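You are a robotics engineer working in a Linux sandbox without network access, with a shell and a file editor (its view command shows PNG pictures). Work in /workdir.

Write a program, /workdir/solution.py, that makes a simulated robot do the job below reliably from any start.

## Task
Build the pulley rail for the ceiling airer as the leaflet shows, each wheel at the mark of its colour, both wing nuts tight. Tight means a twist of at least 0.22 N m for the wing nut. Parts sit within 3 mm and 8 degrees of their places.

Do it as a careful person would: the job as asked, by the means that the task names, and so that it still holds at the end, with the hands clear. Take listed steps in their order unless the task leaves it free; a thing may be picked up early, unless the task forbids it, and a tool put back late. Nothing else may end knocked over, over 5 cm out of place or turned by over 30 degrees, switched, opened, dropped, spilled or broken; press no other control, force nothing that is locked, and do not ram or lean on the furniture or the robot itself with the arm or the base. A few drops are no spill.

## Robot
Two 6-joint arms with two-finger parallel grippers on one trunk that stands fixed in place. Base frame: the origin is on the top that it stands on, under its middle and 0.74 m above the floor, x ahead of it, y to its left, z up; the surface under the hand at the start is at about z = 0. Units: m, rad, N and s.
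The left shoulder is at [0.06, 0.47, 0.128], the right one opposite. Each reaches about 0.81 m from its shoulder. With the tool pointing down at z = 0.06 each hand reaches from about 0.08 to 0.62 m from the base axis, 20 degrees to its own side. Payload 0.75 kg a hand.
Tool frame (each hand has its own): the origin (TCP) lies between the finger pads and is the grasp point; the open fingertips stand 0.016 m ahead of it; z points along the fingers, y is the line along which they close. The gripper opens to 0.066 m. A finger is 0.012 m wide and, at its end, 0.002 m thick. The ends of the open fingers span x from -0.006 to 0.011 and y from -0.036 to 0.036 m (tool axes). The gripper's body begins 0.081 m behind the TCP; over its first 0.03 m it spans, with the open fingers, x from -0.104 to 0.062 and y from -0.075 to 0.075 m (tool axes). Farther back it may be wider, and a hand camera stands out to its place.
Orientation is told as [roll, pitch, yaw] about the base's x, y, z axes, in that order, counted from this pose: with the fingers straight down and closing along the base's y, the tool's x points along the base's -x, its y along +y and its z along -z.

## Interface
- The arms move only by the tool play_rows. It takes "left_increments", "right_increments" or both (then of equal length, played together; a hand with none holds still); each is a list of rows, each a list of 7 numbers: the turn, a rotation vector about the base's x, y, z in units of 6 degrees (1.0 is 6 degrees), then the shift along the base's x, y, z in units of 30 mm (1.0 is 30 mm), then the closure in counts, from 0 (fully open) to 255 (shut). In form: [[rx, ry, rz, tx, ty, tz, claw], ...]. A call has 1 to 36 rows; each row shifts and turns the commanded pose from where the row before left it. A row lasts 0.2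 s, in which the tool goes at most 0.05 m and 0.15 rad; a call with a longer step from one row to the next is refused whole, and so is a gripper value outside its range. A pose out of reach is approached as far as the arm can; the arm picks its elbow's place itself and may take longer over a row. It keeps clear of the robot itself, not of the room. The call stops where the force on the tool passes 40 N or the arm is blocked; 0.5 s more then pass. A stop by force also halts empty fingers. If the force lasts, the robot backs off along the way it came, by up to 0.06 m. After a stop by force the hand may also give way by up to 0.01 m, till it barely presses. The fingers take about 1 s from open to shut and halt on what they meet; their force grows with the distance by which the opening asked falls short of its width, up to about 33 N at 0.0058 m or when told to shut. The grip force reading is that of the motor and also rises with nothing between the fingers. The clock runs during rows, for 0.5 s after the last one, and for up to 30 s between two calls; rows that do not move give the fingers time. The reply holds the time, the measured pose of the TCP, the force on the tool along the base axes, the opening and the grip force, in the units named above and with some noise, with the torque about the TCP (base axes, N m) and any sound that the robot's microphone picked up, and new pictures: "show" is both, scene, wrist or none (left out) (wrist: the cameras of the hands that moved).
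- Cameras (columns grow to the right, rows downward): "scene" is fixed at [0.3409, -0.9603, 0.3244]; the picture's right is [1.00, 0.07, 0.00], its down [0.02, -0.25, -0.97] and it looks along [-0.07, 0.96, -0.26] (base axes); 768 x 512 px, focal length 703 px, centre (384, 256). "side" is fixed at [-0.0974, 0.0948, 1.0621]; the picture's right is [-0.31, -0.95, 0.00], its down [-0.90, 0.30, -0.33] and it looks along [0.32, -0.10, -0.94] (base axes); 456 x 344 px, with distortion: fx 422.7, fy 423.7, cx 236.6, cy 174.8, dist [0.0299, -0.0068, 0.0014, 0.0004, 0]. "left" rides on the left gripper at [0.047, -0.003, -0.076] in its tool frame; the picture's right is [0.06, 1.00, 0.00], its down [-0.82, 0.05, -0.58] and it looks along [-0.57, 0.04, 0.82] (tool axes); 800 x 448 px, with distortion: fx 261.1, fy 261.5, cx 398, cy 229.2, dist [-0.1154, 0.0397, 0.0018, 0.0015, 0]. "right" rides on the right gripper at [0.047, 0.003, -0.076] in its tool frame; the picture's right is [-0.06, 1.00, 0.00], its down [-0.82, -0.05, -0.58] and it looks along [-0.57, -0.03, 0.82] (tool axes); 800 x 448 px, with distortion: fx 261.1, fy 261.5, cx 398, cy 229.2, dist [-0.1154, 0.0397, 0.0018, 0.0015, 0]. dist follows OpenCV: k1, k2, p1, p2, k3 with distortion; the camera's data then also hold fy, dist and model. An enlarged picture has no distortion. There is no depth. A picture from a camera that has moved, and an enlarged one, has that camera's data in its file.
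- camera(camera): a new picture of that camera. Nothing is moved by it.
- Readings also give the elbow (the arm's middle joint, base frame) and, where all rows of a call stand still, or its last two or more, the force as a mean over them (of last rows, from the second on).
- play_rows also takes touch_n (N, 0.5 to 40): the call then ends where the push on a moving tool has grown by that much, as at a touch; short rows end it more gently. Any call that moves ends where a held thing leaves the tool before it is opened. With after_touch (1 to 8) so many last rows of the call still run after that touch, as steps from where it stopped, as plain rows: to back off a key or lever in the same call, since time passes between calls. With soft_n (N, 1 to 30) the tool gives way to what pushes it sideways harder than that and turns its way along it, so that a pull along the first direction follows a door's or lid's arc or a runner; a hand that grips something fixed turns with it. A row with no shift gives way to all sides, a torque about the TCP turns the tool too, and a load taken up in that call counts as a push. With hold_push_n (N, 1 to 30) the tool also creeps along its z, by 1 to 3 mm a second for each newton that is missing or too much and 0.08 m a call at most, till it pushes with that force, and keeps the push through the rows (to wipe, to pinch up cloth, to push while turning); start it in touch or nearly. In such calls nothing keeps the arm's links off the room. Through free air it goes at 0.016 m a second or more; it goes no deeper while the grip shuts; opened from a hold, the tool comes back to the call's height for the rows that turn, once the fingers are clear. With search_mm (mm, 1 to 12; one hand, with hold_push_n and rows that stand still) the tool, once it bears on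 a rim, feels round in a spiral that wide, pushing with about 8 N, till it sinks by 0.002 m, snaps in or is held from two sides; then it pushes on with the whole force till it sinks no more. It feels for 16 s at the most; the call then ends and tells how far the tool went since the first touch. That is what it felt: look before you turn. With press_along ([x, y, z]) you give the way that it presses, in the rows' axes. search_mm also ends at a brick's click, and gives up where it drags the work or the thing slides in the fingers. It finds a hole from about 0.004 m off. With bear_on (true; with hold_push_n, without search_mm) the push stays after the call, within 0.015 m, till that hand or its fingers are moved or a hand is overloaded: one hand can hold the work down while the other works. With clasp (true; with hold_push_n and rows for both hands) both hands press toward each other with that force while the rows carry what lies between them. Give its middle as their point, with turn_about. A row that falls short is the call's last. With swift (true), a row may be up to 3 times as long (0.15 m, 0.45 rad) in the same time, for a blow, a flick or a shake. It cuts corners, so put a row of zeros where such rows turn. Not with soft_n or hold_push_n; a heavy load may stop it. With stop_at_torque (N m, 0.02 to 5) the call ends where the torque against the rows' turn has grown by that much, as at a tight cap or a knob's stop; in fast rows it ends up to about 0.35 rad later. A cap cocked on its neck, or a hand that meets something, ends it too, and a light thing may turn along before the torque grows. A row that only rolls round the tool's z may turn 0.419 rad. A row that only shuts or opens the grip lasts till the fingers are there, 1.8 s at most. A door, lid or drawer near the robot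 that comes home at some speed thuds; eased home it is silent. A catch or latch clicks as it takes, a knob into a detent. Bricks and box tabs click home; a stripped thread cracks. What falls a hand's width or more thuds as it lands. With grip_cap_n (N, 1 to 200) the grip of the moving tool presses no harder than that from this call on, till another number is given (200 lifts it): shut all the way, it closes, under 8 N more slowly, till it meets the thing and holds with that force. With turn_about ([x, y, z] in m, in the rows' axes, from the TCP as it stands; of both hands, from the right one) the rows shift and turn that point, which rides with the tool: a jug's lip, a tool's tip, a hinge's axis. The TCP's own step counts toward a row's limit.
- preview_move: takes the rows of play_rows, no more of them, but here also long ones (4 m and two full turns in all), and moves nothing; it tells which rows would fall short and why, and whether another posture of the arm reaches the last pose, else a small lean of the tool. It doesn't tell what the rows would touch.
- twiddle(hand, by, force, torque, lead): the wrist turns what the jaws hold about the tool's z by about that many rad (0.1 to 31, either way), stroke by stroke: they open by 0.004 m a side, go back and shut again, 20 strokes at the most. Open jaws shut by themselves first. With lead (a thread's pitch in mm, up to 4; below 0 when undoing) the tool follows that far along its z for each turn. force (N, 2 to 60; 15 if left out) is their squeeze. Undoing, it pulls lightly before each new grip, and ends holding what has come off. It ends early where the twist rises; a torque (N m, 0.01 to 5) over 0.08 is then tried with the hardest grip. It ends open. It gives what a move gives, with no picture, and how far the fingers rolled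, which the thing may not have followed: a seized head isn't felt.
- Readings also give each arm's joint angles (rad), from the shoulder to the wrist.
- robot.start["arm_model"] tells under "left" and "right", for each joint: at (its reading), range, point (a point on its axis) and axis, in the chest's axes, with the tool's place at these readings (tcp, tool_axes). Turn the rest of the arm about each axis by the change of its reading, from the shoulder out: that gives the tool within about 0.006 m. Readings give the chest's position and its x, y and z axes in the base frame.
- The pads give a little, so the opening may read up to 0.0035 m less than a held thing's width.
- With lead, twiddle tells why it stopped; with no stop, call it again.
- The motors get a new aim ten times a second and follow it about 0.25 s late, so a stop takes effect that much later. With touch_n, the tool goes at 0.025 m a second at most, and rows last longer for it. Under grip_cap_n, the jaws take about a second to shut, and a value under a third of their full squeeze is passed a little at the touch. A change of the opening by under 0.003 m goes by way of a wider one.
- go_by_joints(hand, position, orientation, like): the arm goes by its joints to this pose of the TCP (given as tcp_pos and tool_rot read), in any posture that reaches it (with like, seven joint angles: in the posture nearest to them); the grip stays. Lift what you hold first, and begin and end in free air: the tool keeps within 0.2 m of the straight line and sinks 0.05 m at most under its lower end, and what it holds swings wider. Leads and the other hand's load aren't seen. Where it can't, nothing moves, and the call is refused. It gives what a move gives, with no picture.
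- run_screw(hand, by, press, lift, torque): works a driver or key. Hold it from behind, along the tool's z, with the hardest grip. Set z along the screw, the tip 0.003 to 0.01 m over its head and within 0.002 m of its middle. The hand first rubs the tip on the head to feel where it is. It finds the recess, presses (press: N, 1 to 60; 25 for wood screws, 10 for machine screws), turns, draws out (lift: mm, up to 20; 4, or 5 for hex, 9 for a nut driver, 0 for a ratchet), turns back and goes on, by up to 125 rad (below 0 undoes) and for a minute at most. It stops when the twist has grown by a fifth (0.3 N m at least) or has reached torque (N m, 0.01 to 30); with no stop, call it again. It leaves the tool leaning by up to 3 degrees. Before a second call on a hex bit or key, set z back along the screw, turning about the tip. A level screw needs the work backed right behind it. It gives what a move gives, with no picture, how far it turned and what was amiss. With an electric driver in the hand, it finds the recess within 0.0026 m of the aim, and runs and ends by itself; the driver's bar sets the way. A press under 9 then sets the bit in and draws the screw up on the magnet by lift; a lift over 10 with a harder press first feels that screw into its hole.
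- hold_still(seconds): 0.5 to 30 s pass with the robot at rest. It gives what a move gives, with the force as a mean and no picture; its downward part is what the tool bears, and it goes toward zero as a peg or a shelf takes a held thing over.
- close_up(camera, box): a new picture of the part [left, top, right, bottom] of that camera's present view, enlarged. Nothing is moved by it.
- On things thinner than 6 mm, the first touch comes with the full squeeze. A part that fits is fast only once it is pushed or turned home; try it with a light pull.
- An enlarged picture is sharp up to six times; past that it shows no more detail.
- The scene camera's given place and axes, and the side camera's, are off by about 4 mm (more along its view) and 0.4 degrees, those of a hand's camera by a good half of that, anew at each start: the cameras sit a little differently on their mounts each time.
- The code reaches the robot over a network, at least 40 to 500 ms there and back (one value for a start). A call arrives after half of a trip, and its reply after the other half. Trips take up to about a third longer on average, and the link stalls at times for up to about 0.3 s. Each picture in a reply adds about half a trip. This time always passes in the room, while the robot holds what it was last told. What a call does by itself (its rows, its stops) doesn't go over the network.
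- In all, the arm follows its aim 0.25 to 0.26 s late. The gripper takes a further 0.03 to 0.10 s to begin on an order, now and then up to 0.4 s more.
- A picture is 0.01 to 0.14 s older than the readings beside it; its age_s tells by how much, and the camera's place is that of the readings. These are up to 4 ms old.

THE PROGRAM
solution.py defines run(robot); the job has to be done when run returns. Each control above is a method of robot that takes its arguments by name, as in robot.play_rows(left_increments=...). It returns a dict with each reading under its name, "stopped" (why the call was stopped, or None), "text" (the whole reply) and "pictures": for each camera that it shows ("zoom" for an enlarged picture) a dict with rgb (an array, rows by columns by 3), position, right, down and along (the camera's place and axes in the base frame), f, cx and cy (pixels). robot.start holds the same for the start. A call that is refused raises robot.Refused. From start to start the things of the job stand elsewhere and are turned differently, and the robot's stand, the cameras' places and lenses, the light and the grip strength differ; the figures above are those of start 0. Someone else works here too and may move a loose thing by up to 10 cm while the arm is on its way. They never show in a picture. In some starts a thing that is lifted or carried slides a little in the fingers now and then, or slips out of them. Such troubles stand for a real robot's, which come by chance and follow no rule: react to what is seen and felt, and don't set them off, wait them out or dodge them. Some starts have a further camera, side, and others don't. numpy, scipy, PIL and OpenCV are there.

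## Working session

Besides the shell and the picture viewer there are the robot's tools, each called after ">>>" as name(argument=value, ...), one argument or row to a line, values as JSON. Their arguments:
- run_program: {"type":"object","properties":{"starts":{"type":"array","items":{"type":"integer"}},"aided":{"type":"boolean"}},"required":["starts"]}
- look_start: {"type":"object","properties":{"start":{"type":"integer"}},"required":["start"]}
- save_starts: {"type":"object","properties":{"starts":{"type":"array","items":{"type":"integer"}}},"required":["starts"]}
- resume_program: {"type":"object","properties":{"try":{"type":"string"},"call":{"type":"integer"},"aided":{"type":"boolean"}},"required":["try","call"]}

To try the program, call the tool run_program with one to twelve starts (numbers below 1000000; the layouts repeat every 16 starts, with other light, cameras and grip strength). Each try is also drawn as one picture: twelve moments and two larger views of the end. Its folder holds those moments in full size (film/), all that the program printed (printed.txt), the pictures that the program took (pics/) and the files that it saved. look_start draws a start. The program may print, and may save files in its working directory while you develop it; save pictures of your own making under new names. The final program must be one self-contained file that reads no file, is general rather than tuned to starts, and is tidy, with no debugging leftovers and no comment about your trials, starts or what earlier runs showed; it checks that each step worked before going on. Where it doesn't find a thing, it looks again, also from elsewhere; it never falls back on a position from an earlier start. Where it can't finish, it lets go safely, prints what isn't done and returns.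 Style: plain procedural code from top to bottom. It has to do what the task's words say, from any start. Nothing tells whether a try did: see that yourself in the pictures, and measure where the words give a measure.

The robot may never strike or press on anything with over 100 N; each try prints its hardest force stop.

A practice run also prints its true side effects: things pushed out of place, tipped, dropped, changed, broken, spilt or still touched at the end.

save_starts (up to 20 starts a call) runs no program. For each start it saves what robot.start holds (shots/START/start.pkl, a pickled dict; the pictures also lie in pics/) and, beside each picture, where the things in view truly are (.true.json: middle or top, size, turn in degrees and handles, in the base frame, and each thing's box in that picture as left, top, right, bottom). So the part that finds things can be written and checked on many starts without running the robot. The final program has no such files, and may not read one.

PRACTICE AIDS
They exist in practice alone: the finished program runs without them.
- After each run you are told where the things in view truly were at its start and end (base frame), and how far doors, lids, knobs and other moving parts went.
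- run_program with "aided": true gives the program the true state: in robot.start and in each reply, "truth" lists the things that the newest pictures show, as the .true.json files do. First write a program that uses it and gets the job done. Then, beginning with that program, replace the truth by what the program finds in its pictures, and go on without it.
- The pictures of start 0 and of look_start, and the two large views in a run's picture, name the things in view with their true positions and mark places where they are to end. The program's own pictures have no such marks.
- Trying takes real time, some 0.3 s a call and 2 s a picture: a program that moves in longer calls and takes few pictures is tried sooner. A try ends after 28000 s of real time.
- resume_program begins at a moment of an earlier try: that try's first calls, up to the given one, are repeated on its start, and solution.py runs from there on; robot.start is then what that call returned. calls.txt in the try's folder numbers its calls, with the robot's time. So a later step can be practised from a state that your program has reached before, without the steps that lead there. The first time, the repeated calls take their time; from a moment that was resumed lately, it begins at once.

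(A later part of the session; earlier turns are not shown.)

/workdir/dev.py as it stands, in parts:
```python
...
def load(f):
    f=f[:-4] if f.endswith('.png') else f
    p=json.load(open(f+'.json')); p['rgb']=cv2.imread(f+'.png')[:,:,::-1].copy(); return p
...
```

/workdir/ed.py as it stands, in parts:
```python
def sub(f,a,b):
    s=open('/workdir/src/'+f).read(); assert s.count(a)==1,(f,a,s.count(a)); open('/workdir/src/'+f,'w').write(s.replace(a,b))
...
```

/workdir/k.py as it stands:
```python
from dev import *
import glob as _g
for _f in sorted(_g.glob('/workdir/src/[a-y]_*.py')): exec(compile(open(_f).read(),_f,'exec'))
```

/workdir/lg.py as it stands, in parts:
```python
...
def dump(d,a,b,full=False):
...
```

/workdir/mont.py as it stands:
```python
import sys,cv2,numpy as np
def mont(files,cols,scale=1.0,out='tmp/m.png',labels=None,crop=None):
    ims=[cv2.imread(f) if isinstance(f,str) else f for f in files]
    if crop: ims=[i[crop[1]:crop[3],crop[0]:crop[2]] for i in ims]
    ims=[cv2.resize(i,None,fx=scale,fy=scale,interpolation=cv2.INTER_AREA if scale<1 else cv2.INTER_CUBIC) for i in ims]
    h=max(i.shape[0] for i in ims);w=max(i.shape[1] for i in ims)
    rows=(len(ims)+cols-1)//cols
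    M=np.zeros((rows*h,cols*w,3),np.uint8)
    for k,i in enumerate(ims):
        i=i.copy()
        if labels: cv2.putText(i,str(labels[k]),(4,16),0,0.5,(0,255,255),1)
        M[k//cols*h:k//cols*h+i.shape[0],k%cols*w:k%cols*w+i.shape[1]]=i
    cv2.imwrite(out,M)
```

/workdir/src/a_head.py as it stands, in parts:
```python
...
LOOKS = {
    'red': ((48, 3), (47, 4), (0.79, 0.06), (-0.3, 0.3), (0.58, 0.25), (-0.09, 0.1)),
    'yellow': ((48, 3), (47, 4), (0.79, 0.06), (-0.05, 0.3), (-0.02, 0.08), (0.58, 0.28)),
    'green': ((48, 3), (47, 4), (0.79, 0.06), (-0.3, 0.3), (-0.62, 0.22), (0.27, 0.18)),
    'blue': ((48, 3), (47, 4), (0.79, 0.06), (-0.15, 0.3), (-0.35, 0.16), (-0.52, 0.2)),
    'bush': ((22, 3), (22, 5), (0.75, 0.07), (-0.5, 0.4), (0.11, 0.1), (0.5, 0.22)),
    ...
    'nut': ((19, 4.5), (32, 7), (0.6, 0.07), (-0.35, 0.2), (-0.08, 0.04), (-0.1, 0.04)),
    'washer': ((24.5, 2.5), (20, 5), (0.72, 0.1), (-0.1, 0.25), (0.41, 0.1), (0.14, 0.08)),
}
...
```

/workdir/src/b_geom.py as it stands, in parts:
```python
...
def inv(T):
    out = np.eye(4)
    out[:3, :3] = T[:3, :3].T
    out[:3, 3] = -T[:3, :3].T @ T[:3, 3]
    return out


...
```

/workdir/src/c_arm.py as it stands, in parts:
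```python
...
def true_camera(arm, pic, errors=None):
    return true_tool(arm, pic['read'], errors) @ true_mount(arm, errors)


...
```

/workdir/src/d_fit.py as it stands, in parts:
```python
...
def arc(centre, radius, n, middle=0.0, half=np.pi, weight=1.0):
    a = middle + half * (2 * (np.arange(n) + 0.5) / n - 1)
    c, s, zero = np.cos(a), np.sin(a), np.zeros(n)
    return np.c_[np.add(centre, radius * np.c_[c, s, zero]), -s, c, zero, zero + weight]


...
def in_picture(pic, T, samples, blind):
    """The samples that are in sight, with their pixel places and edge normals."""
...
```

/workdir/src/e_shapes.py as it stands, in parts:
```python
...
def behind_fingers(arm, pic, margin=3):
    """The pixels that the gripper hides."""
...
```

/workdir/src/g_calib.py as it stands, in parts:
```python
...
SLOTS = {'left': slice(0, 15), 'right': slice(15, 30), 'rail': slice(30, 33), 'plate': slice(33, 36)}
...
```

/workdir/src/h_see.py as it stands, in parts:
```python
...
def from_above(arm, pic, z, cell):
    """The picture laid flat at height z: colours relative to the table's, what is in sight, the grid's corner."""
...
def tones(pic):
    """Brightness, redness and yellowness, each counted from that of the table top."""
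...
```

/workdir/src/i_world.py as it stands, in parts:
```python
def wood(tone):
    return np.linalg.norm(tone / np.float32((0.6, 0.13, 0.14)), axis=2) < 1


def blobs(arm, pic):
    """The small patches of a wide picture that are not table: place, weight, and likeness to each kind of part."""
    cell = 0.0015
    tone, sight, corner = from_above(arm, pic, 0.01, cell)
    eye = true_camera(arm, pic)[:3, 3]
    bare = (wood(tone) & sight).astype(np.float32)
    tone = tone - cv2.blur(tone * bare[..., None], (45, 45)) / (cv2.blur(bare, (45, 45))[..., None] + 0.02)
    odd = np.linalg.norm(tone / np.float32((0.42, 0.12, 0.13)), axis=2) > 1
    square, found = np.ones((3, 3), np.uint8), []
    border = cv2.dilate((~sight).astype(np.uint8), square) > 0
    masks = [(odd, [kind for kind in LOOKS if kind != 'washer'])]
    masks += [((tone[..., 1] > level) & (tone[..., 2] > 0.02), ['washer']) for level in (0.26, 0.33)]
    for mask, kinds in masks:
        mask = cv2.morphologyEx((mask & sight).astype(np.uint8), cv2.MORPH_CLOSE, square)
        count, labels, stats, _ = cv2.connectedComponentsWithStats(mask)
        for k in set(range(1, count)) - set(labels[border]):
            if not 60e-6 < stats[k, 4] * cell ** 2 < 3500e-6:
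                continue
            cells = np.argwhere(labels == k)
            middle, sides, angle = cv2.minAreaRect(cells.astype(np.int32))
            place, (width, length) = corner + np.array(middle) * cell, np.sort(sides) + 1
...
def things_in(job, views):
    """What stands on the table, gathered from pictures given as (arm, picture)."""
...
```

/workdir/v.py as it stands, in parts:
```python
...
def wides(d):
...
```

View /workdir/tmp/a.png

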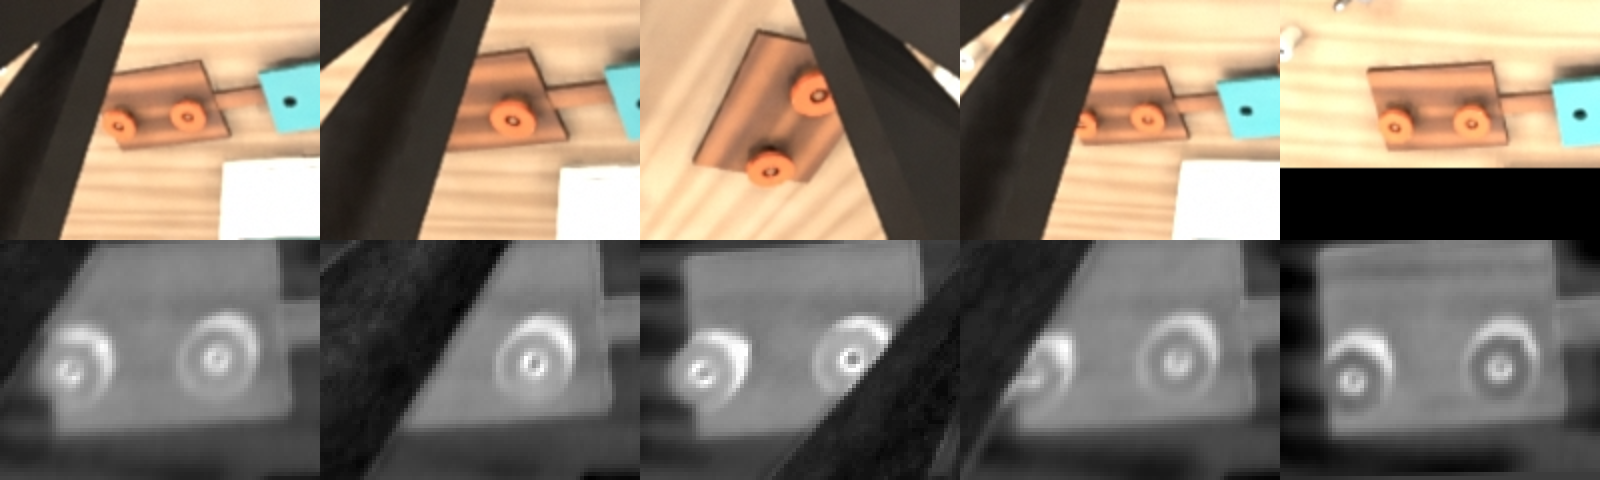

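```bash
cd /workdir && cat dev.py | head -40; ls shots; ls shots/6/pics; python3 -c "
import json;d=json.load(open('shots/6/pics/000_scene.true.json'));print(type(d)); print(json.dumps(d)[:3000])"; head -12 runs/029_start22/trace.txt | cut -c1-900; cat lay.py | head -30
```

```text
import numpy as np, cv2, json, glob, pickle, os
from scipy.spatial.transform import Rotation as Rot
from scipy.optimize import least_squares
from mont import mont
np.set_printoptions(precision=3,suppress=True,linewidth=200)
R0=np.diag([-1.,1.,-1.])
def rotm(rpy): return Rot.from_euler('xyz',rpy).as_matrix()@R0
def load(f):
    f=f[:-4] if f.endswith('.png') else f
    p=json.load(open(f+'.json')); p['rgb']=cv2.imread(f+'.png')[:,:,::-1].copy(); return p
def campose(p):
    R=np.array([p['right'],p['down'],p['along']],float).T
    u,_,v=np.linalg.svd(R); T=np.eye(4); T[:3,:3]=u@v; T[:3,3]=p['position']; return T
def proj(p,P):
    x=P[...,0]/P[...,2]; y=P[...,1]/P[...,2]
    if 'dist' in p:
        k1,k2,p1,p2,k3=p['dist']; r=x*x+y*y; s=1+r*(k1+r*(k2+r*k3))
        x,y=x*s+2*p1*x*y+p2*(r+2*x*x), y*s+p1*(r+2*y*y)+2*p2*x*y
    return np.stack([p['f']*x+p['cx']-.5,p.get('fy',p['f'])*y+p['cy']-.5],-1)
def app(T,P): return P@T[:3,:3].T+T[:3,3]
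def inv(T): return np.linalg.inv(T)
def se3(r,t):
    T=np.eye(4); T[:3,:3]=Rot.from_rotvec(r).as_matrix(); T[:3,3]=t; return T
def topview(p,T,x0,x1,y0,y1,z,res):
    # T: object->camera
    xs=np.arange(x0,x1,res); ys=np.arange(y1,y0,-res)
    X,Y=np.meshgrid(xs,ys); P=app(T,np.stack([X,Y,np.full_like(X,z)],-1))
    uv=proj(p,P).astype(np.float32); uv[P[...,2]<0.01]=-1
    return cv2.remap(p['rgb'],uv[...,0],uv[...,1],cv2.INTER_LINEAR)
def readlog(d):
    L=[]
    with open(d+'/log.pkl','rb') as f:
        while True:
            try: L.append(pickle.load(f))
            except EOFError: return L
0
1
10
11
12
13
14
15
2
3
4
5
6
7
8
9
000_left.json
000_left.png
000_left.true.json
000_right.json
000_right.png
000_right.true.json
000_scene.json
000_scene.png
000_scene.true.json
000_side.json
000_side.png
000_side.true.json
<class 'dict'>
{"time_s": 0.0, "things": [{"name": "steel pulley rail", "centre": [0.311, -0.006, 0.02], "size": [0.36, 0.06, 0.04], "yaw": -89.0, "tilt": 0, "foot_top_z": [0.0, 0.041], "box": [407, 207, 498, 343]}, {"name": "white guide roller", "centre": [0.173, -0.014, 0.009], "size": [0.014, 0.014, 0.017], "yaw": 145.0, "tilt": 0, "foot_top_z": [0.0, 0.017], "box": [352, 268, 361, 282]}, {"name": "white guide roller", "centre": [0.417, -0.347, 0.009], "size": [0.014, 0.014, 0.017], "yaw": -169.0, "tilt": 0, "foot_top_z": [0.0, 0.017], "box": [597, 406, 612, 425]}, {"name": "white guide roller", "centre": [0.246, -0.007, 0.009], "size": [0.014, 0.014, 0.017], "yaw": 143.0, "tilt": 0, "foot_top_z": [0.0, 0.017], "box": [399, 262, 408, 276]}, {"name": "brass bush", "centre": [0.152, -0.064, 0.009], "size": [0.022, 0.022, 0.018], "yaw": -12.0, "tilt": 0, "foot_top_z": [0.0, 0.018], "box": [338, 286, 353, 303]}, {"name": "red pulley wheel", "centre": [0.341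, 0.219, 0.007], "size": [0.044, 0.044, 0.014], "yaw": -99.0, "tilt": 0, "foot_top_z": [0.0, 0.014], "box": [424, 197, 448, 213]}, {"name": "brass bush", "centre": [0.404, 0.241, 0.009], "size": [0.022, 0.022, 0.018], "yaw": -72.0, "tilt": 0, "foot_top_z": [0.0, 0.018], "box": [461, 192, 473, 204]}, {"name": "yellow pulley wheel", "centre": [0.188, 0.17, 0.007], "size": [0.044, 0.044, 0.014], "yaw": 121.0, "tilt": 0, "foot_top_z": [0.0, 0.014], "box": [343, 212, 369, 230]}, {"name": "brass bush", "centre": [0.4, 0.378, 0.009], "size": [0.022, 0.022, 0.018], "yaw": 130.0, "tilt": 0, "foot_top_z": [0.0, 0.018], "box": [444, 165, 455, 176]}, {"name": "green pulley wheel", "centre": [0.348, 0.301, 0.007], "size": [0.044, 0.044, 0.014], "yaw": -112.0, "tilt": 0, "foot_top_z": [0.0, 0.014], "box": [421, 180, 443, 195]}, {"name": "brass bush", "centre": [0.067, 0.21, 0.009], "size": [0.022, 0.022, 0.018], "yaw": 74.0, "tilt": 0, "foot_top_z": [0.0, 0.018]}, {"name": "blue pulley wheel", "centre": [0.229, 0.324, 0.007], "size": [0.044, 0.044, 0.014], "yaw": 32.0, "tilt": 0, "foot_top_z": [0.0, 0.014], "box": [358, 178, 381, 193]}, {"name": "teal cover plate", "centre": [0.451, -0.004, 0.014], "size": [0.32, 0.052, 0.004], "yaw": -85.0, "tilt": 0, "foot_top_z": [0.012, 0.016], "box": [482, 211, 600, 318]}, {"name": "black spacer", "centre": [0.161, -0.115, 0.009], "size": [0.02, 0.02, 0.018], "yaw": 6.0, "tilt": 0, "foot_top_z": [0.0, 0.018], "box": [347, 304, 362, 323]}, {"name": "orange fibre washer", "centre": [0.471, -0.221, 0.016], "size": [0.024, 0.024, 0.004], "yaw": -85.0, "tilt": 0, "foot_top_z": [0.014, 0.018], "box": [594, 332, 614, 345]}, {"name": "black spacer", "centre": [0.09, -0.159, 0.009], "size": [0.02, 0.02, 0.018], "yaw": 63.0, "tilt": 0, "foot_top_z": [0.0,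 0.018], "box": [306, 329, 311, 345]}]}
    (r,np.True_,[(0.87),(0.44)]) (r,True,((0.87),1)) (p,np.True_,[(0.89)]) (r,True,((0.86),1)) (p,True,((0.83),0)) (r,True,((0.93),0)) (p,False,None) (r,True,((0.89),1)) (p,True,((0.89),0)) (r,True,((0.89),1)) (p,True,((0.87),0)) (r,True,((0.86),0)) (p,True,((0.84),0)) (r,True,((0.91),2)) (p,True,((0.85),1)) (r,False,None) (p,False,None) (r,True,((0.84),1)) (p,False,None) (r,False,None) (p,True,((0.89),1)) (r,False,None) (p,True,((0.91),0)) (r,True,((0.81),0)) (p,False,None)
[19] calibrated [ 0.1  0.3 -0.5 -0.8  1.9 -0.3]
    (r,True,[(0.79),(0.4)]) (r,True,((0.86),3)) (p,True,((0.84),0)) (r,True,((0.87),8)) (p,True,((0.86),2)) (r,True,((0.85),0)) (p,False,None) (r,True,((0.89),0)) (p,True,((0.92),0)) (r,True,((0.77),1)) (p,True,((0.86),0)) (r,True,((0.78),2)) (p,True,((0.83),1)) (r,True,((0.84),1)) (p,True,((0.79),1)) (r,False,None) (p,False,None) (r,True,((0.82),0)) (p,False,None) (r,False,None) (p,True,((0.87),0)) (r,False,None) (p,True,((0.88),0)) (r,True,((0.83),0)) (p,False,None)
[37] calibrated [-1.2 -0.4  0.4  2.9  1.9  2.5]
    (([-0.01, 1.52, 2.59,-2.41]),{red: (0.07233733053859501),yellow: (1.446441332248135),green: (2.464465081052801),blue: (-2.1341125882868646)})
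[37] ('red', 'yellow', 'green', 'blue') [('bush', 0.4), ('spacer', 0.44), ('nut', 0.49), ('blue', 0.78), ('yellow', 0.7), ('roller', 0.13), ('roller', 0.13), ('bush', 0.37), ('spacer', 0.68), ('roller', 0.31), ('roller', 0.46), ('nut', 0.38), ('roller', 0.31), ('green', 0.78), ('bush', 0.61), ('red', 0.75), ('bush', 0.53), ('plate', 1.0)]
    
[37] step 0
    
[39] spacer [ 0.155 -0.115] left 0.33 285 0.66 
    (see,(0.86),([-0.6, 0.3, 0.3]),([ 0.3,-0.6])) 2.1/6/0.4 touched | 1.0/6/0.4 1.2/1/0.4 (at,([-1.5,-0.7, 3.5])) (at,([-0.3,-0.2,-0.6])) (gap,0.0187) (turn,29) (rail,((0.88),0)) (held,(0.86),([-0.1, 0.2, 0. ,-0.5,-0. , 0.1])) 0.1/6/0.4 1.7/3/0.1 0.7/1/0.2 0.9/1/0.1 | 0.6/6/0.4 0.7/4/0.1 (Z,([ 0.1, 0.8,30.9]),([ 0.2, 0.1,-0.5])) (z,([ 1.2,-0.7, 1.7]),([-0.3,-0.1,-0.6])) (rail,((0.84),3)) (see,(0.78),([ 0.6,-0.7,-0.7]),([ 0.2,-0.2]))
[68] step 1
import json,glob,pickle,sys
import numpy as np
for i in range(16):
    s=pickle.load(open(f'shots/{i}/start.pkl','rb'))
    th={}
    for f in glob.glob(f'shots/{i}/pics/*.true.json'):
        for t in json.load(open(f))['things']:
            th[(t['name'],tuple(t['centre']))]=t
    print(i,'L',s['left_tcp_pos'],'R',s['right_tcp_pos'],'chest',s['chest position'], 'scene',s['pictures']['scene']['position'])
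    out=[]
    for k in sorted(th):
        t=th[k]
        n=t['name'].split()
        nm=n[0] if 'wheel' in n else n[-1]
        out.append(f"{nm}({t['centre'][0]:.3f},{t['centre'][1]:.3f}"+(f",{t['yaw']:.0f})" if nm in('rail','plate','nut') else ')'))
    print('   ',' '.join(out))
```

```bash
cd /workdir && cat > ds.py <<'E'
from v import *
def truth(s):
    th={}
    for f in glob.glob(f'shots/{s%16}/pics/*.true.json'):
        for t in json.load(open(f))['things']:
            n=t['name'].split(); th[(n[0] if 'wheel' in n else n[-1],tuple(t['centre']))]=t
    return sorted(th)
def dataset():
    out=[]
    for d in sorted(glob.glob('runs/007_*')+glob.glob('runs/026_*')+glob.glob('runs/029_*')+glob.glob('runs/03[2-9]_*')):
        if not os.path.exists(d+'/ck00.pkl'): continue
        c=f'tmp/ds_{os.path.basename(d)}.pkl'
        if not os.path.exists(c):
            try:
                job,n=pickle.load(open(d+'/ck00.pkl','rb'))
                W=[p for p in wides(d) if p['call']<=n]
            except Exception as e: print(d,e); continue
            pickle.dump((job,W),open(c,'wb'))
        job,W=pickle.load(open(c,'rb'))
        for h,a in job['arms'].items(): a['errors']=job['state'][SLOTS[h]]
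        out.append((int(d.split('start')[1]),job,W))
    return out
E
cat > t42.py <<'E'
from ds import *
rows=[]
for s,job,W in dataset():
    ws=[c for k,c in truth(s) if k=='washer']
    best=None; A=[];B=[]
    for p in W:
        arm=job['arms'][p['hand']]; V=inv(true_camera(arm,p)); bl=behind_fingers(arm,p)
        for c in ws:
            S,uv,_=in_picture(p,V,arc((c[0],c[1],0.018),0.0085,12),bl)
            S2,uv2,_=in_picture(p,V,arc((c[0],c[1],0.004),0.024,12),bl)
            if len(uv)==12 and np.linalg.norm(inv(V)[:3,3]-c)<0.42:
                g=lambda uv,im: np.median(im[uv[:,1].round().astype(int),uv[:,0].round().astype(int)],0)
                A.append(np.r_[g(uv,tones(p)),g(uv,p['rgb'])]); B.append(np.r_[g(uv2,tones(p)),g(uv2,p['rgb'])])
    A=np.array(A);B=np.array(B)
    print(s,len(ws),len(A),'washer',A[:,:3].mean(0).round(2),A[:,:3].std(0).round(2),A[:,3:].mean(0).round(),'holder',B[:,:3].mean(0).round(2),B[:,3:].mean(0).round(), [round(t['score'],2) for t in job['things'] if t['kind']=='washer'])
E
python3 t42.py
```

```text
10 1 10 washer [-0.05  0.43  0.16] [0.03 0.03 0.05] [231. 133.  94.] holder [-0.22  0.14  0.03] [148. 116.  95.] [np.float64(0.39), np.float64(0.44)]
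11 1 4 washer [-0.07  0.36  0.15] [0.04 0.02 0.03] [211. 130.  91.] holder [-0.23  0.14  0.01] [141. 112.  92.] [np.float64(0.36), np.float64(0.44)]
12 1 7 washer [-0.02  0.45  0.14] [0.04 0.02 0.04] [194. 104.  69.] holder [-0.19  0.14  0.03] [121.  92.  71.] [np.float64(0.45), np.float64(0.5), np.float64(0.09)]
13 1 8 washer [-0.26  0.41  0.13] [0.07 0.04 0.04] [155.  92.  61.] holder [-0.24  0.15  0.04] [137.  98.  69.] [np.float64(0.41), np.float64(0.44)]
8 1 7 washer [-0.07  0.42  0.15] [0.07 0.03 0.04] [220. 124.  88.] holder [-0.23  0.15  0.03] [143. 107.  88.] [np.float64(0.47), np.float64(0.4)]
9 1 8 washer [-0.32  0.28  0.1 ] [0.04 0.05 0.04] [154. 104.  80.] holder [-0.23  0.16  0.05] [165. 119.  93.] [np.float64(0.33), np.float64(0.41)]
14 1 8 washer [-0.26  0.4   0.14] [0.1  0.06 0.04] [156.  98.  75.] holder [-0.17  0.15  0.04] [147. 112.  88.] [np.float64(0.44), np.float64(0.44)]
15 1 6 washer [-0.21  0.46  0.16] [0.05 0.02 0.03] [166.  89.  62.] holder [-0.25  0.16  0.05] [124.  90.  69.] [np.float64(0.42), np.float64(0.44)]
16 1 6 washer [-0.09  0.43  0.13] [0.08 0.03 0.04] [218. 119.  84.] holder [-0.2   0.13  0.01] [153. 112.  87.] [np.float64(0.41), np.float64(0.47)]
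18 1 8 washer [-0.02  0.33  0.16] [0.05 0.02 0.04] [227. 140.  92.] holder [-0.19  0.16  0.06] [162. 118.  87.] [np.float64(0.29), np.float64(0.26)]
19 1 7 washer [-0.07  0.4   0.13] [0.06 0.03 0.05] [209. 118.  82.] holder [-0.16  0.13  0.02] [150. 112.  86.] [np.float64(0.41), np.float64(0.41)]
20 1 7 washer [-0.01  0.42  0.16] [0.05 0.03 0.04] [198. 114.  76.] holder [-0.19  0.14  0.04] [129.  97.  74.] [np.float64(0.4), np.float64(0.49)]
21 1 8 washer [-0.24  0.27  0.11] [0.09 0.02 0.04] [188. 135. 103.] holder [-0.26  0.15  0.04] [174. 132. 104.] [np.float64(0.31), np.float64(0.16)]
22 1 7 washer [-0.23  0.22  0.12] [0.05 0.01 0.04] [223. 150. 106.] holder [-0.25  0.16  0.03] [204. 145. 108.] []
23 1 6 washer [-0.35  0.31  0.14] [0.15 0.05 0.04] [163. 105.  81.] holder [-0.17  0.15  0.05] [178. 131. 103.] [np.float64(0.23), np.float64(0.36)]
24 1 7 washer [-0.12  0.36  0.15] [0.06 0.04 0.04] [241. 144. 100.] holder [-0.21  0.15  0.03] [176. 130. 102.] [np.float64(0.29), np.float64(0.26)]
27 1 5 washer [-0.05  0.44  0.16] [0.04 0.02 0.05] [217. 113.  74.] holder [-0.24  0.15  0.03] [136.  97.  74.] [np.float64(0.47), np.float64(0.51)]
28 1 9 washer [-0.05  0.33  0.15] [0.05 0.02 0.04] [216. 135.  94.] holder [-0.21  0.15  0.04] [150. 114.  92.] [np.float64(0.27), np.float64(0.29)]
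```

```bash
cd /workdir && cat > t43.py <<'E'
from ds import *
import sys
def blobs2(arm,pic,levels):
    cell=0.0015
    tone, sight, corner = from_above(arm, pic, 0.016, cell)
    eye = true_camera(arm, pic)[:3, 3]; square=np.ones((3,3),np.uint8); found=[]
    border = cv2.dilate((~sight).astype(np.uint8), square) > 0
    for level in levels:
        mask=(tone[...,1]+tone[...,2]>level)&(tone[...,1]>0.15)
        mask = cv2.morphologyEx((mask & sight).astype(np.uint8), cv2.MORPH_CLOSE, square)
        count, labels, stats, _ = cv2.connectedComponentsWithStats(mask)
        for k in set(range(1, count)) - set(labels[border]):
            if not 60e-6 < stats[k, 4] * cell ** 2 < 3500e-6: continue
            cells = np.argwhere(labels == k)
            middle, sides, angle = cv2.minAreaRect(cells.astype(np.int32))
            place, (width, length) = corner + np.array(middle) * cell, np.sort(sides) + 1
            slant = np.linalg.norm(place - eye[:2]) / eye[2]
            found.append((place,slant,np.r_[width * cell * 1000, length * cell * 1000 - 14 * slant, len(cells) / (width * length), tone[labels == k].mean(0)]))
    return found
D=dataset()
for level in (0.27,0.31,0.36):
  print(level)
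  for s,job,W in D:
    c=[c for k,c in truth(s) if k=='washer'][0]
    A=np.array([np.r_[sl,l] for p in W for pl,sl,l in blobs2(job['arms'][p['hand']],p,[level]) if np.linalg.norm(pl-c[:2])<0.012])
    print(s,len(A),*( [A.mean(0).round(2),A.std(0).round(2)] if len(A) else []))
E
python3 t43.py
```

```text
0.27
10 4 [ 0.5  27.52 22.32  0.78 -0.17  0.37  0.11] [0.26 2.3  1.22 0.01 0.04 0.01 0.03]
11 4 [ 0.53 27.2  22.05  0.78 -0.2   0.34  0.12] [0.28 1.3  0.26 0.02 0.03 0.02 0.02]
12 5 [ 0.6  27.29 22.47  0.78 -0.18  0.4   0.12] [0.32 1.91 1.21 0.03 0.03 0.01 0.03]
13 5 [ 0.52 28.04 24.62  0.76 -0.19  0.38  0.11] [0.27 2.46 2.83 0.02 0.07 0.02 0.03]
8 5 [ 0.5  27.19 22.46  0.78 -0.2   0.37  0.11] [0.28 1.69 0.57 0.01 0.07 0.02 0.02]
9 4 [ 0.5  26.46 23.13  0.78 -0.18  0.35  0.11] [0.27 2.32 0.6  0.02 0.02 0.03 0.02]
14 4 [ 0.47 26.75 23.24  0.78 -0.16  0.39  0.11] [0.27 2.08 0.83 0.02 0.05 0.01 0.02]
15 4 [ 0.57 31.17 28.7   0.72 -0.25  0.39  0.12] [0.23 3.55 4.92 0.07 0.06 0.02 0.02]
16 5 [ 0.58 27.08 22.58  0.79 -0.17  0.39  0.11] [0.33 1.58 1.05 0.02 0.08 0.01 0.03]
18 5 [ 0.65 27.63 23.03  0.75 -0.19  0.32  0.13] [0.3  2.24 1.81 0.04 0.03 0.01 0.02]
19 5 [ 0.57 26.77 21.76  0.78 -0.17  0.38  0.11] [0.31 2.17 1.49 0.01 0.02 0.01 0.03]
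20 5 [ 0.53 26.92 22.59  0.78 -0.18  0.37  0.12] [0.26 2.37 0.99 0.04 0.04 0.01 0.02]
21 6 [ 0.74 27.92 22.02  0.78 -0.28  0.31  0.14] [0.28 2.69 1.78 0.02 0.02 0.01 0.02]
22 5 [ 0.69 28.31 21.57  0.73 -0.24  0.24  0.13] [0.31 3.09 0.84 0.06 0.03 0.01 0.02]
23 5 [ 0.65 27.55 21.49  0.78 -0.21  0.31  0.12] [0.3  2.53 1.1  0.02 0.02 0.04 0.02]
24 5 [ 0.5  27.87 21.65  0.77 -0.2   0.33  0.12] [0.28 2.35 0.88 0.01 0.07 0.03 0.02]
27 4 [ 0.53 28.19 24.96  0.76 -0.2   0.37  0.12] [0.29 2.94 4.18 0.06 0.04 0.02 0.02]
28 5 [ 0.61 27.28 22.48  0.76 -0.19  0.32  0.12] [0.33 2.37 2.16 0.03 0.03 0.02 0.02]
0.31
10 5 [ 0.59 26.48 21.36  0.79 -0.17  0.38  0.12] [0.29 2.41 1.51 0.02 0.03 0.01 0.03]
11 5 [ 0.64 26.95 20.56  0.79 -0.2   0.34  0.13] [0.34 1.73 1.5  0.02 0.04 0.01 0.02]
12 7 [ 0.69 26.83 19.85  0.79 -0.2   0.42  0.14] [0.32 1.78 2.07 0.02 0.05 0.02 0.04]
13 6 [ 0.61 28.21 21.89  0.77 -0.18  0.4   0.13] [0.32 4.06 1.19 0.04 0.07 0.02 0.04]
8 7 [ 0.62 28.36 21.57  0.76 -0.24  0.39  0.14] [0.31 3.14 1.5  0.02 0.09 0.02 0.04]
9 7 [ 0.7  27.59 21.3   0.76 -0.2   0.36  0.14] [0.35 2.89 1.95 0.06 0.04 0.03 0.03]
14 6 [ 0.61 27.33 21.82  0.77 -0.17  0.4   0.13] [0.31 2.87 1.39 0.01 0.06 0.01 0.03]
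15 5 [ 0.65 29.   23.79  0.76 -0.26  0.42  0.14] [0.27 2.34 0.57 0.   0.06 0.02 0.03]
16 6 [ 0.64 27.73 21.78  0.77 -0.18  0.4   0.13] [0.33 2.35 1.4  0.01 0.09 0.01 0.03]
18 7 [ 0.72 27.5  21.15  0.77 -0.21  0.33  0.14] [0.28 2.26 1.41 0.02 0.04 0.01 0.02]
19 6 [ 0.6  27.14 19.81  0.78 -0.19  0.39  0.13] [0.3  2.79 1.73 0.03 0.06 0.02 0.04]
20 6 [ 0.62 26.63 20.97  0.79 -0.18  0.38  0.13] [0.3  1.18 1.2  0.01 0.04 0.01 0.03]
21 8 [ 0.83 28.22 20.27  0.76 -0.3   0.32  0.15] [0.3  2.86 2.13 0.07 0.04 0.02 0.02]
22 8 [ 0.82 26.81 19.12  0.75 -0.28  0.26  0.15] [0.3  3.47 2.12 0.05 0.05 0.02 0.02]
23 7 [ 0.75 27.72 20.82  0.75 -0.22  0.33  0.14] [0.32 4.89 1.82 0.05 0.05 0.04 0.03]
24 6 [ 0.57 26.74 21.62  0.78 -0.22  0.34  0.13] [0.3  3.29 2.08 0.04 0.09 0.03 0.03]
27 4 [ 0.52 27.2  21.74  0.77 -0.2   0.39  0.12] [0.28 1.3  0.8  0.01 0.04 0.01 0.03]
28 6 [ 0.63 25.95 19.78  0.78 -0.2   0.33  0.13] [0.3  1.7  2.24 0.01 0.04 0.02 0.03]
0.36
10 5 [ 0.59 25.5  19.97  0.78 -0.16  0.4   0.13] [0.29 1.64 0.75 0.02 0.04 0.01 0.03]
11 5 [ 0.64 25.17 19.8   0.77 -0.19  0.35  0.14] [0.34 1.93 1.8  0.01 0.04 0.01 0.02]
12 8 [ 0.76 26.73 18.34  0.78 -0.21  0.43  0.15] [0.35 2.   2.4  0.02 0.07 0.02 0.04]
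13 7 [ 0.63 26.34 20.38  0.78 -0.19  0.42  0.14] [0.3  2.24 1.57 0.02 0.07 0.02 0.04]
8 7 [ 0.62 25.83 19.67  0.79 -0.23  0.4   0.14] [0.31 2.46 2.1  0.01 0.1  0.03 0.04]
9 9 [ 0.79 26.16 18.27  0.78 -0.22  0.38  0.16] [0.36 1.76 2.13 0.01 0.07 0.03 0.04]
14 7 [ 0.63 26.44 19.72  0.79 -0.19  0.43  0.15] [0.29 1.88 2.06 0.02 0.09 0.03 0.04]
15 5 [ 0.65 27.93 20.55  0.79 -0.25  0.44  0.15] [0.27 2.27 1.25 0.01 0.06 0.01 0.03]
16 7 [ 0.65 26.02 20.13  0.78 -0.18  0.42  0.14] [0.31 2.08 1.9  0.03 0.09 0.02 0.04]
18 8 [ 0.76 26.46 18.66  0.78 -0.22  0.34  0.16] [0.29 2.36 1.27 0.02 0.05 0.01 0.03]
19 7 [ 0.68 25.65 18.63  0.78 -0.2   0.41  0.14] [0.35 2.39 2.68 0.02 0.07 0.03 0.05]
20 7 [ 0.66 26.68 19.64  0.78 -0.19  0.4   0.15] [0.3  1.95 2.04 0.01 0.06 0.02 0.04]
21 8 [ 0.83 25.59 18.84  0.77 -0.29  0.34  0.16] [0.3  1.99 1.39 0.03 0.05 0.02 0.03]
22 8 [ 0.81 21.68 12.94  0.72 -0.34  0.29  0.16] [0.3  6.84 4.51 0.08 0.05 0.02 0.02]
23 8 [ 0.79 25.46 17.29  0.78 -0.23  0.34  0.16] [0.32 1.57 1.99 0.02 0.06 0.04 0.03]
24 7 [ 0.63 25.55 19.56  0.77 -0.23  0.36  0.15] [0.31 3.11 1.26 0.02 0.1  0.03 0.04]
27 5 [ 0.64 25.8  20.38  0.8  -0.19  0.4   0.14] [0.35 2.58 1.41 0.01 0.04 0.01 0.04]
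28 7 [ 0.69 24.76 18.63  0.78 -0.21  0.34  0.15] [0.32 2.37 2.34 0.02 0.05 0.02 0.04]
```

```bash
cd /workdir && cat ed.py && python3 - <<'E'
from ed import *
sub('h_see.py',"""    bare = (wood(tone) & sight).astype(np.float32)
    tone = tone - cv2.blur""","""    # A washer is told from its brown holder by being more orange.
    masks = [((tone[..., 1] + tone[..., 2] > level) & (tone[..., 1] > 0.15), ['washer']) for level in (0.28, 0.34)]
    bare = (wood(tone) & sight).astype(np.float32)
    tone = tone - cv2.blur""")
sub('h_see.py',"""    masks = [(odd, [kind for kind in LOOKS if kind != 'washer'])]
    masks += [((tone[..., 1] > level) & (tone[..., 2] > 0.02), ['washer']) for level in (0.26, 0.33)]
    for mask, kinds in masks:""","""    for mask, kinds in [(odd, [kind for kind in LOOKS if kind != 'washer'])] + masks:""")
sub('a_head.py',"'washer': ((24.5, 2.5), (20, 5), (0.72, 0.1), (-0.1, 0.25), (0.41, 0.1), (0.14, 0.08)),","'washer': ((27, 3.5), (21, 5), (0.77, 0.07), (-0.2, 0.25), (0.34, 0.11), (0.12, 0.07)),")
E
cat > t44.py <<'E'
from ds import *
for s,job,W in dataset():
    T=truth(s); th=things_in(job,[(job['arms'][p['hand']],p) for p in W]); out=[]
    for kind in LOOKS:
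        L=sorted([t for t in th if t['kind']==kind],key=lambda t:-t['score'])
        n={'bush':4,'roller':3,'spacer':2,'nut':2,'washer':2}.get(kind,1)
        def d(t): return min([np.linalg.norm(t['place']-c[:2]) for k,c in T if k==kind]+[9])
        out.append('%s %s%s'%(kind[:3],'/'.join('%d%s'%(100*t['score'],'' if d(t)<0.012 else '?') for t in L[:n]),' (%d)'%(100*L[n]['score']) if len(L)>n else '' if len(L)==n else ' MISSING'))
    print(s,' | '.join(out))
E
python3 t44.py
```

```text
def sub(f,a,b):
    s=open('/workdir/src/'+f).read(); assert s.count(a)==1,(f,a,s.count(a)); open('/workdir/src/'+f,'w').write(s.replace(a,b))
def setdef(f,name,text):
    """replaces a top-level function"""
    import re
    s=open('/workdir/src/'+f).read(); a=s.index('def %s('%name); m=re.search(r'\n\n\n(?=\S)',s[a:]); b=a+m.start() if m else len(s.rstrip())
    open('/workdir/src/'+f,'w').write(s[:a]+text.strip('\n')+s[b:] if text.strip() else s[:a]+s[b:].lstrip('\n'))
10 red 60 | yel 69 | gre 58 | blu 55 | bus 63/43/35/31 | rol 65/57/54 | spa 57/48 | nut 40?/36? | was 44?/39
11 red 73 | yel 73 | gre 62 | blu 71 | bus 67/60/59/43 | rol 63/57/56 | spa 60/49 | nut 56?/39? | was 42?/37
12 red 72 | yel 71 | gre 64 | blu 76 | bus 52/50/30/25 | rol 61/58/58 (13) | spa 64/46 | nut 49?/39? | was 48?/43 (8)
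13 red 65 | yel 75 | gre 64 | blu 75 | bus 63/50/38/32 | rol 51/47/44 | spa 59/40 | nut 46?/43? | was 46/40?
8 red 66 | yel 66 | gre 70 | blu 84 | bus 59/51/37/36 | rol 66/58/39 | spa 64/52 | nut 38?/33? | was 45/37?
9 red 75 | yel 65 | gre 67 | blu 62 | bus 66?/56/47/41 | rol 58/56/50 | spa 62/60? | nut 45?/25? | was 37?/31
14 red 64 | yel 61 | gre 62 | blu 62 | bus 64/58/46/40 | rol 72/61/53 | spa 73/52 | nut 56?/55? | was 43/43?
15 red 72 | yel 62 | gre 72 | blu 72 | bus 61/60/50/49 | rol 59/55/54 | spa 62/44 | nut 36?/26? | was 42?/41
16 red 64 | yel 52 | gre 60 | blu 76 | bus 54/51/38/30 | rol 55/55/44 | spa 45/37 | nut 38?/37? | was 46/40?
18 red 60 | yel 68 | gre 66 | blu 64 | bus 69/60/52/38 | rol 55/54/40 | spa 55/45 | nut 58?/51? | was 29?/25
19 red 70 | yel 26 | gre 72 | blu 63 | bus 61/47/34/31 | rol 52/48/44 | spa 64/61 | nut 57?/39? | was 41/40?
20 red 65 | yel 67 | gre 69 | blu 77 | bus 50/42/30/17 | rol 64/50/49 | spa 61/58 | nut 53?/53? | was 47?/39
21 red 74 | yel 54 | gre 60 | blu 73 | bus 59/53/44/44 | rol 71/66/43 | spa 60/43 | nut 62?/59? | was 31?/16
22 red 76 | yel 67 | gre 77 | blu 77 | bus 61/52/41/37 | rol 45/30/29 (12) | spa 68/43 | nut 49?/37? | was  MISSING
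23 red 61 | yel 52 | gre 58 | blu 66 | bus 59/56/41?/33 | rol 63/55/51 | spa 47/42 | nut 51?/47? | was 34?/26
24 red 58 | yel 69 | gre 60 | blu 79 | bus 62/54/37/21 | rol 58/57/52 | spa 63/37 | nut 45?/34? | was 28/25?
27 red 70 | yel 48 | gre 60 | blu 74 | bus 68/56/47/38 | rol 58/54/51 | spa 63/50 | nut 42?/41? | was 50/45?
28 red 66 | yel 55 | gre 59 | blu 60 | bus 49/46/26/19 | rol 74/64/63 | spa 58/51 | nut 61?/54? | was 28?/28Traceback (most recent call last):
  File "<stdin>", line 2, in <module>
  File "/workdir/ed.py", line 2, in sub
    s=open('/workdir/src/'+f).read(); assert s.count(a)==1,(f,a,s.count(a)); open('/workdir/src/'+f,'w').write(s.replace(a,b))
                                             ^^^^^^^^^^^^^
AssertionError: ('h_see.py', '    bare = (wood(tone) & sight).astype(np.float32)\n    tone = tone - cv2.blur', 0)
```

```bash
cd /workdir && grep -n "^def " src/h_see.py src/i_world.py && python3 - <<'E'
from ed import *
sub('i_world.py',"""    bare = (wood(tone) & sight).astype(np.float32)
    tone = tone - cv2.blur""","""    # A washer is told from its brown holder by being more orange.
    masks = [((tone[..., 1] + tone[..., 2] > level) & (tone[..., 1] > 0.15), ['washer']) for level in (0.28, 0.34)]
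    bare = (wood(tone) & sight).astype(np.float32)
    tone = tone - cv2.blur""")
sub('i_world.py',"""    masks = [(odd, [kind for kind in LOOKS if kind != 'washer'])]
    masks += [((tone[..., 1] > level) & (tone[..., 2] > 0.02), ['washer']) for level in (0.26, 0.33)]
    for mask, kinds in masks:""","""    for mask, kinds in [(odd, [kind for kind in LOOKS if kind != 'washer'])] + masks:""")
sub('a_head.py',"'washer': ((24.5, 2.5), (20, 5), (0.72, 0.1), (-0.1, 0.25), (0.41, 0.1), (0.14, 0.08)),","'washer': ((27, 3.5), (21, 5), (0.77, 0.07), (-0.2, 0.25), (0.34, 0.11), (0.12, 0.07)),")
E
python3 t44.py
```

```text
src/h_see.py:4:def from_above(arm, pic, z, cell):
src/h_see.py:20:def log_colours(rgb):
src/h_see.py:25:def tones(pic):
src/h_see.py:39:def near_tone(tone, middle, spread):
src/h_see.py:43:def rough_bar(arm, pic, name, z):
src/h_see.py:72:def bar_outline(job, name):
src/h_see.py:76:def turn_grid(spread, step):
src/h_see.py:82:def find_bar(job, arm, pic, name):
src/h_see.py:105:def follow_bar(job, arm, pic, name, least=100):
src/i_world.py:3:def wood(tone):
src/i_world.py:7:def blobs(arm, pic):
src/i_world.py:38:def things_in(job, views):
src/i_world.py:59:def stands_of(job):
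src/i_world.py:69:def likeliest(job, kind, count):
src/i_world.py:73:def map_places():
src/i_world.py:77:def chart(job, views):
src/i_world.py:115:def shape_of(kind):
10 red 60 | yel 69 | gre 58 | blu 55 | bus 63/43/35/31 | rol 65/57/54 | spa 57/48 | nut 40?/36? | was 55?/51
11 red 73 | yel 73 | gre 62 | blu 71 | bus 67/60/59/43 | rol 63/57/56 | spa 60/49 | nut 56?/39? | was 61?/55 (7)
12 red 72 | yel 71 | gre 64 | blu 76 | bus 52/50/30/25 | rol 61/58/58 (13) | spa 64/46 | nut 49?/39? | was 52?/47 (15)
13 red 65 | yel 75 | gre 64 | blu 75 | bus 63/50/38/32 | rol 51/47/44 | spa 59/40 | nut 46?/43? | was 45?/45
8 red 66 | yel 66 | gre 70 | blu 84 | bus 59/51/37/36 | rol 66/58/39 | spa 64/52 | nut 38?/33? | was 51/49?
9 red 75 | yel 65 | gre 67 | blu 62 | bus 66?/56/47/41 | rol 58/56/50 | spa 62/60? | nut 45?/25? | was 50?/47
14 red 64 | yel 61 | gre 62 | blu 62 | bus 64/58/46/40 | rol 72/61/53 | spa 73/52 | nut 56?/55? | was 48?/46
15 red 72 | yel 62 | gre 72 | blu 72 | bus 61/60/50/49 | rol 59/55/54 | spa 62/44 | nut 36?/26? | was 53?/41
16 red 64 | yel 52 | gre 60 | blu 76 | bus 54/51/38/30 | rol 55/55/44 | spa 45/37 | nut 38?/37? | was 47?/45
18 red 60 | yel 68 | gre 66 | blu 64 | bus 69/60/52/38 | rol 55/54/40 | spa 55/45 | nut 58?/51? | was 58/52?
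19 red 70 | yel 26 | gre 72 | blu 63 | bus 61/47/34/31 | rol 52/48/44 | spa 64/61 | nut 57?/39? | was 51?/48
20 red 65 | yel 67 | gre 69 | blu 77 | bus 50/42/30/17 | rol 64/50/49 | spa 61/58 | nut 53?/53? | was 52?/49
21 red 74 | yel 54 | gre 60 | blu 73 | bus 59/53/44/44 | rol 71/66/43 | spa 60/43 | nut 62?/59? | was 64?/56
22 red 76 | yel 67 | gre 77 | blu 77 | bus 61/52/41/37 | rol 45/30/29 (12) | spa 68/43 | nut 49?/37? | was 43?/28
23 red 61 | yel 52 | gre 58 | blu 66 | bus 59/56/41?/33 | rol 63/55/51 | spa 47/42 | nut 51?/47? | was 65?/48
24 red 58 | yel 69 | gre 60 | blu 79 | bus 62/54/37/21 | rol 58/57/52 | spa 63/37 | nut 45?/34? | was 49/45?
27 red 70 | yel 48 | gre 60 | blu 74 | bus 68/56/47/38 | rol 58/54/51 | spa 63/50 | nut 42?/41? | was 59/54?
28 red 66 | yel 55 | gre 59 | blu 60 | bus 49/46/26/19 | rol 74/64/63 | spa 58/51 | nut 61?/54? | was 44?/43 (11)
```

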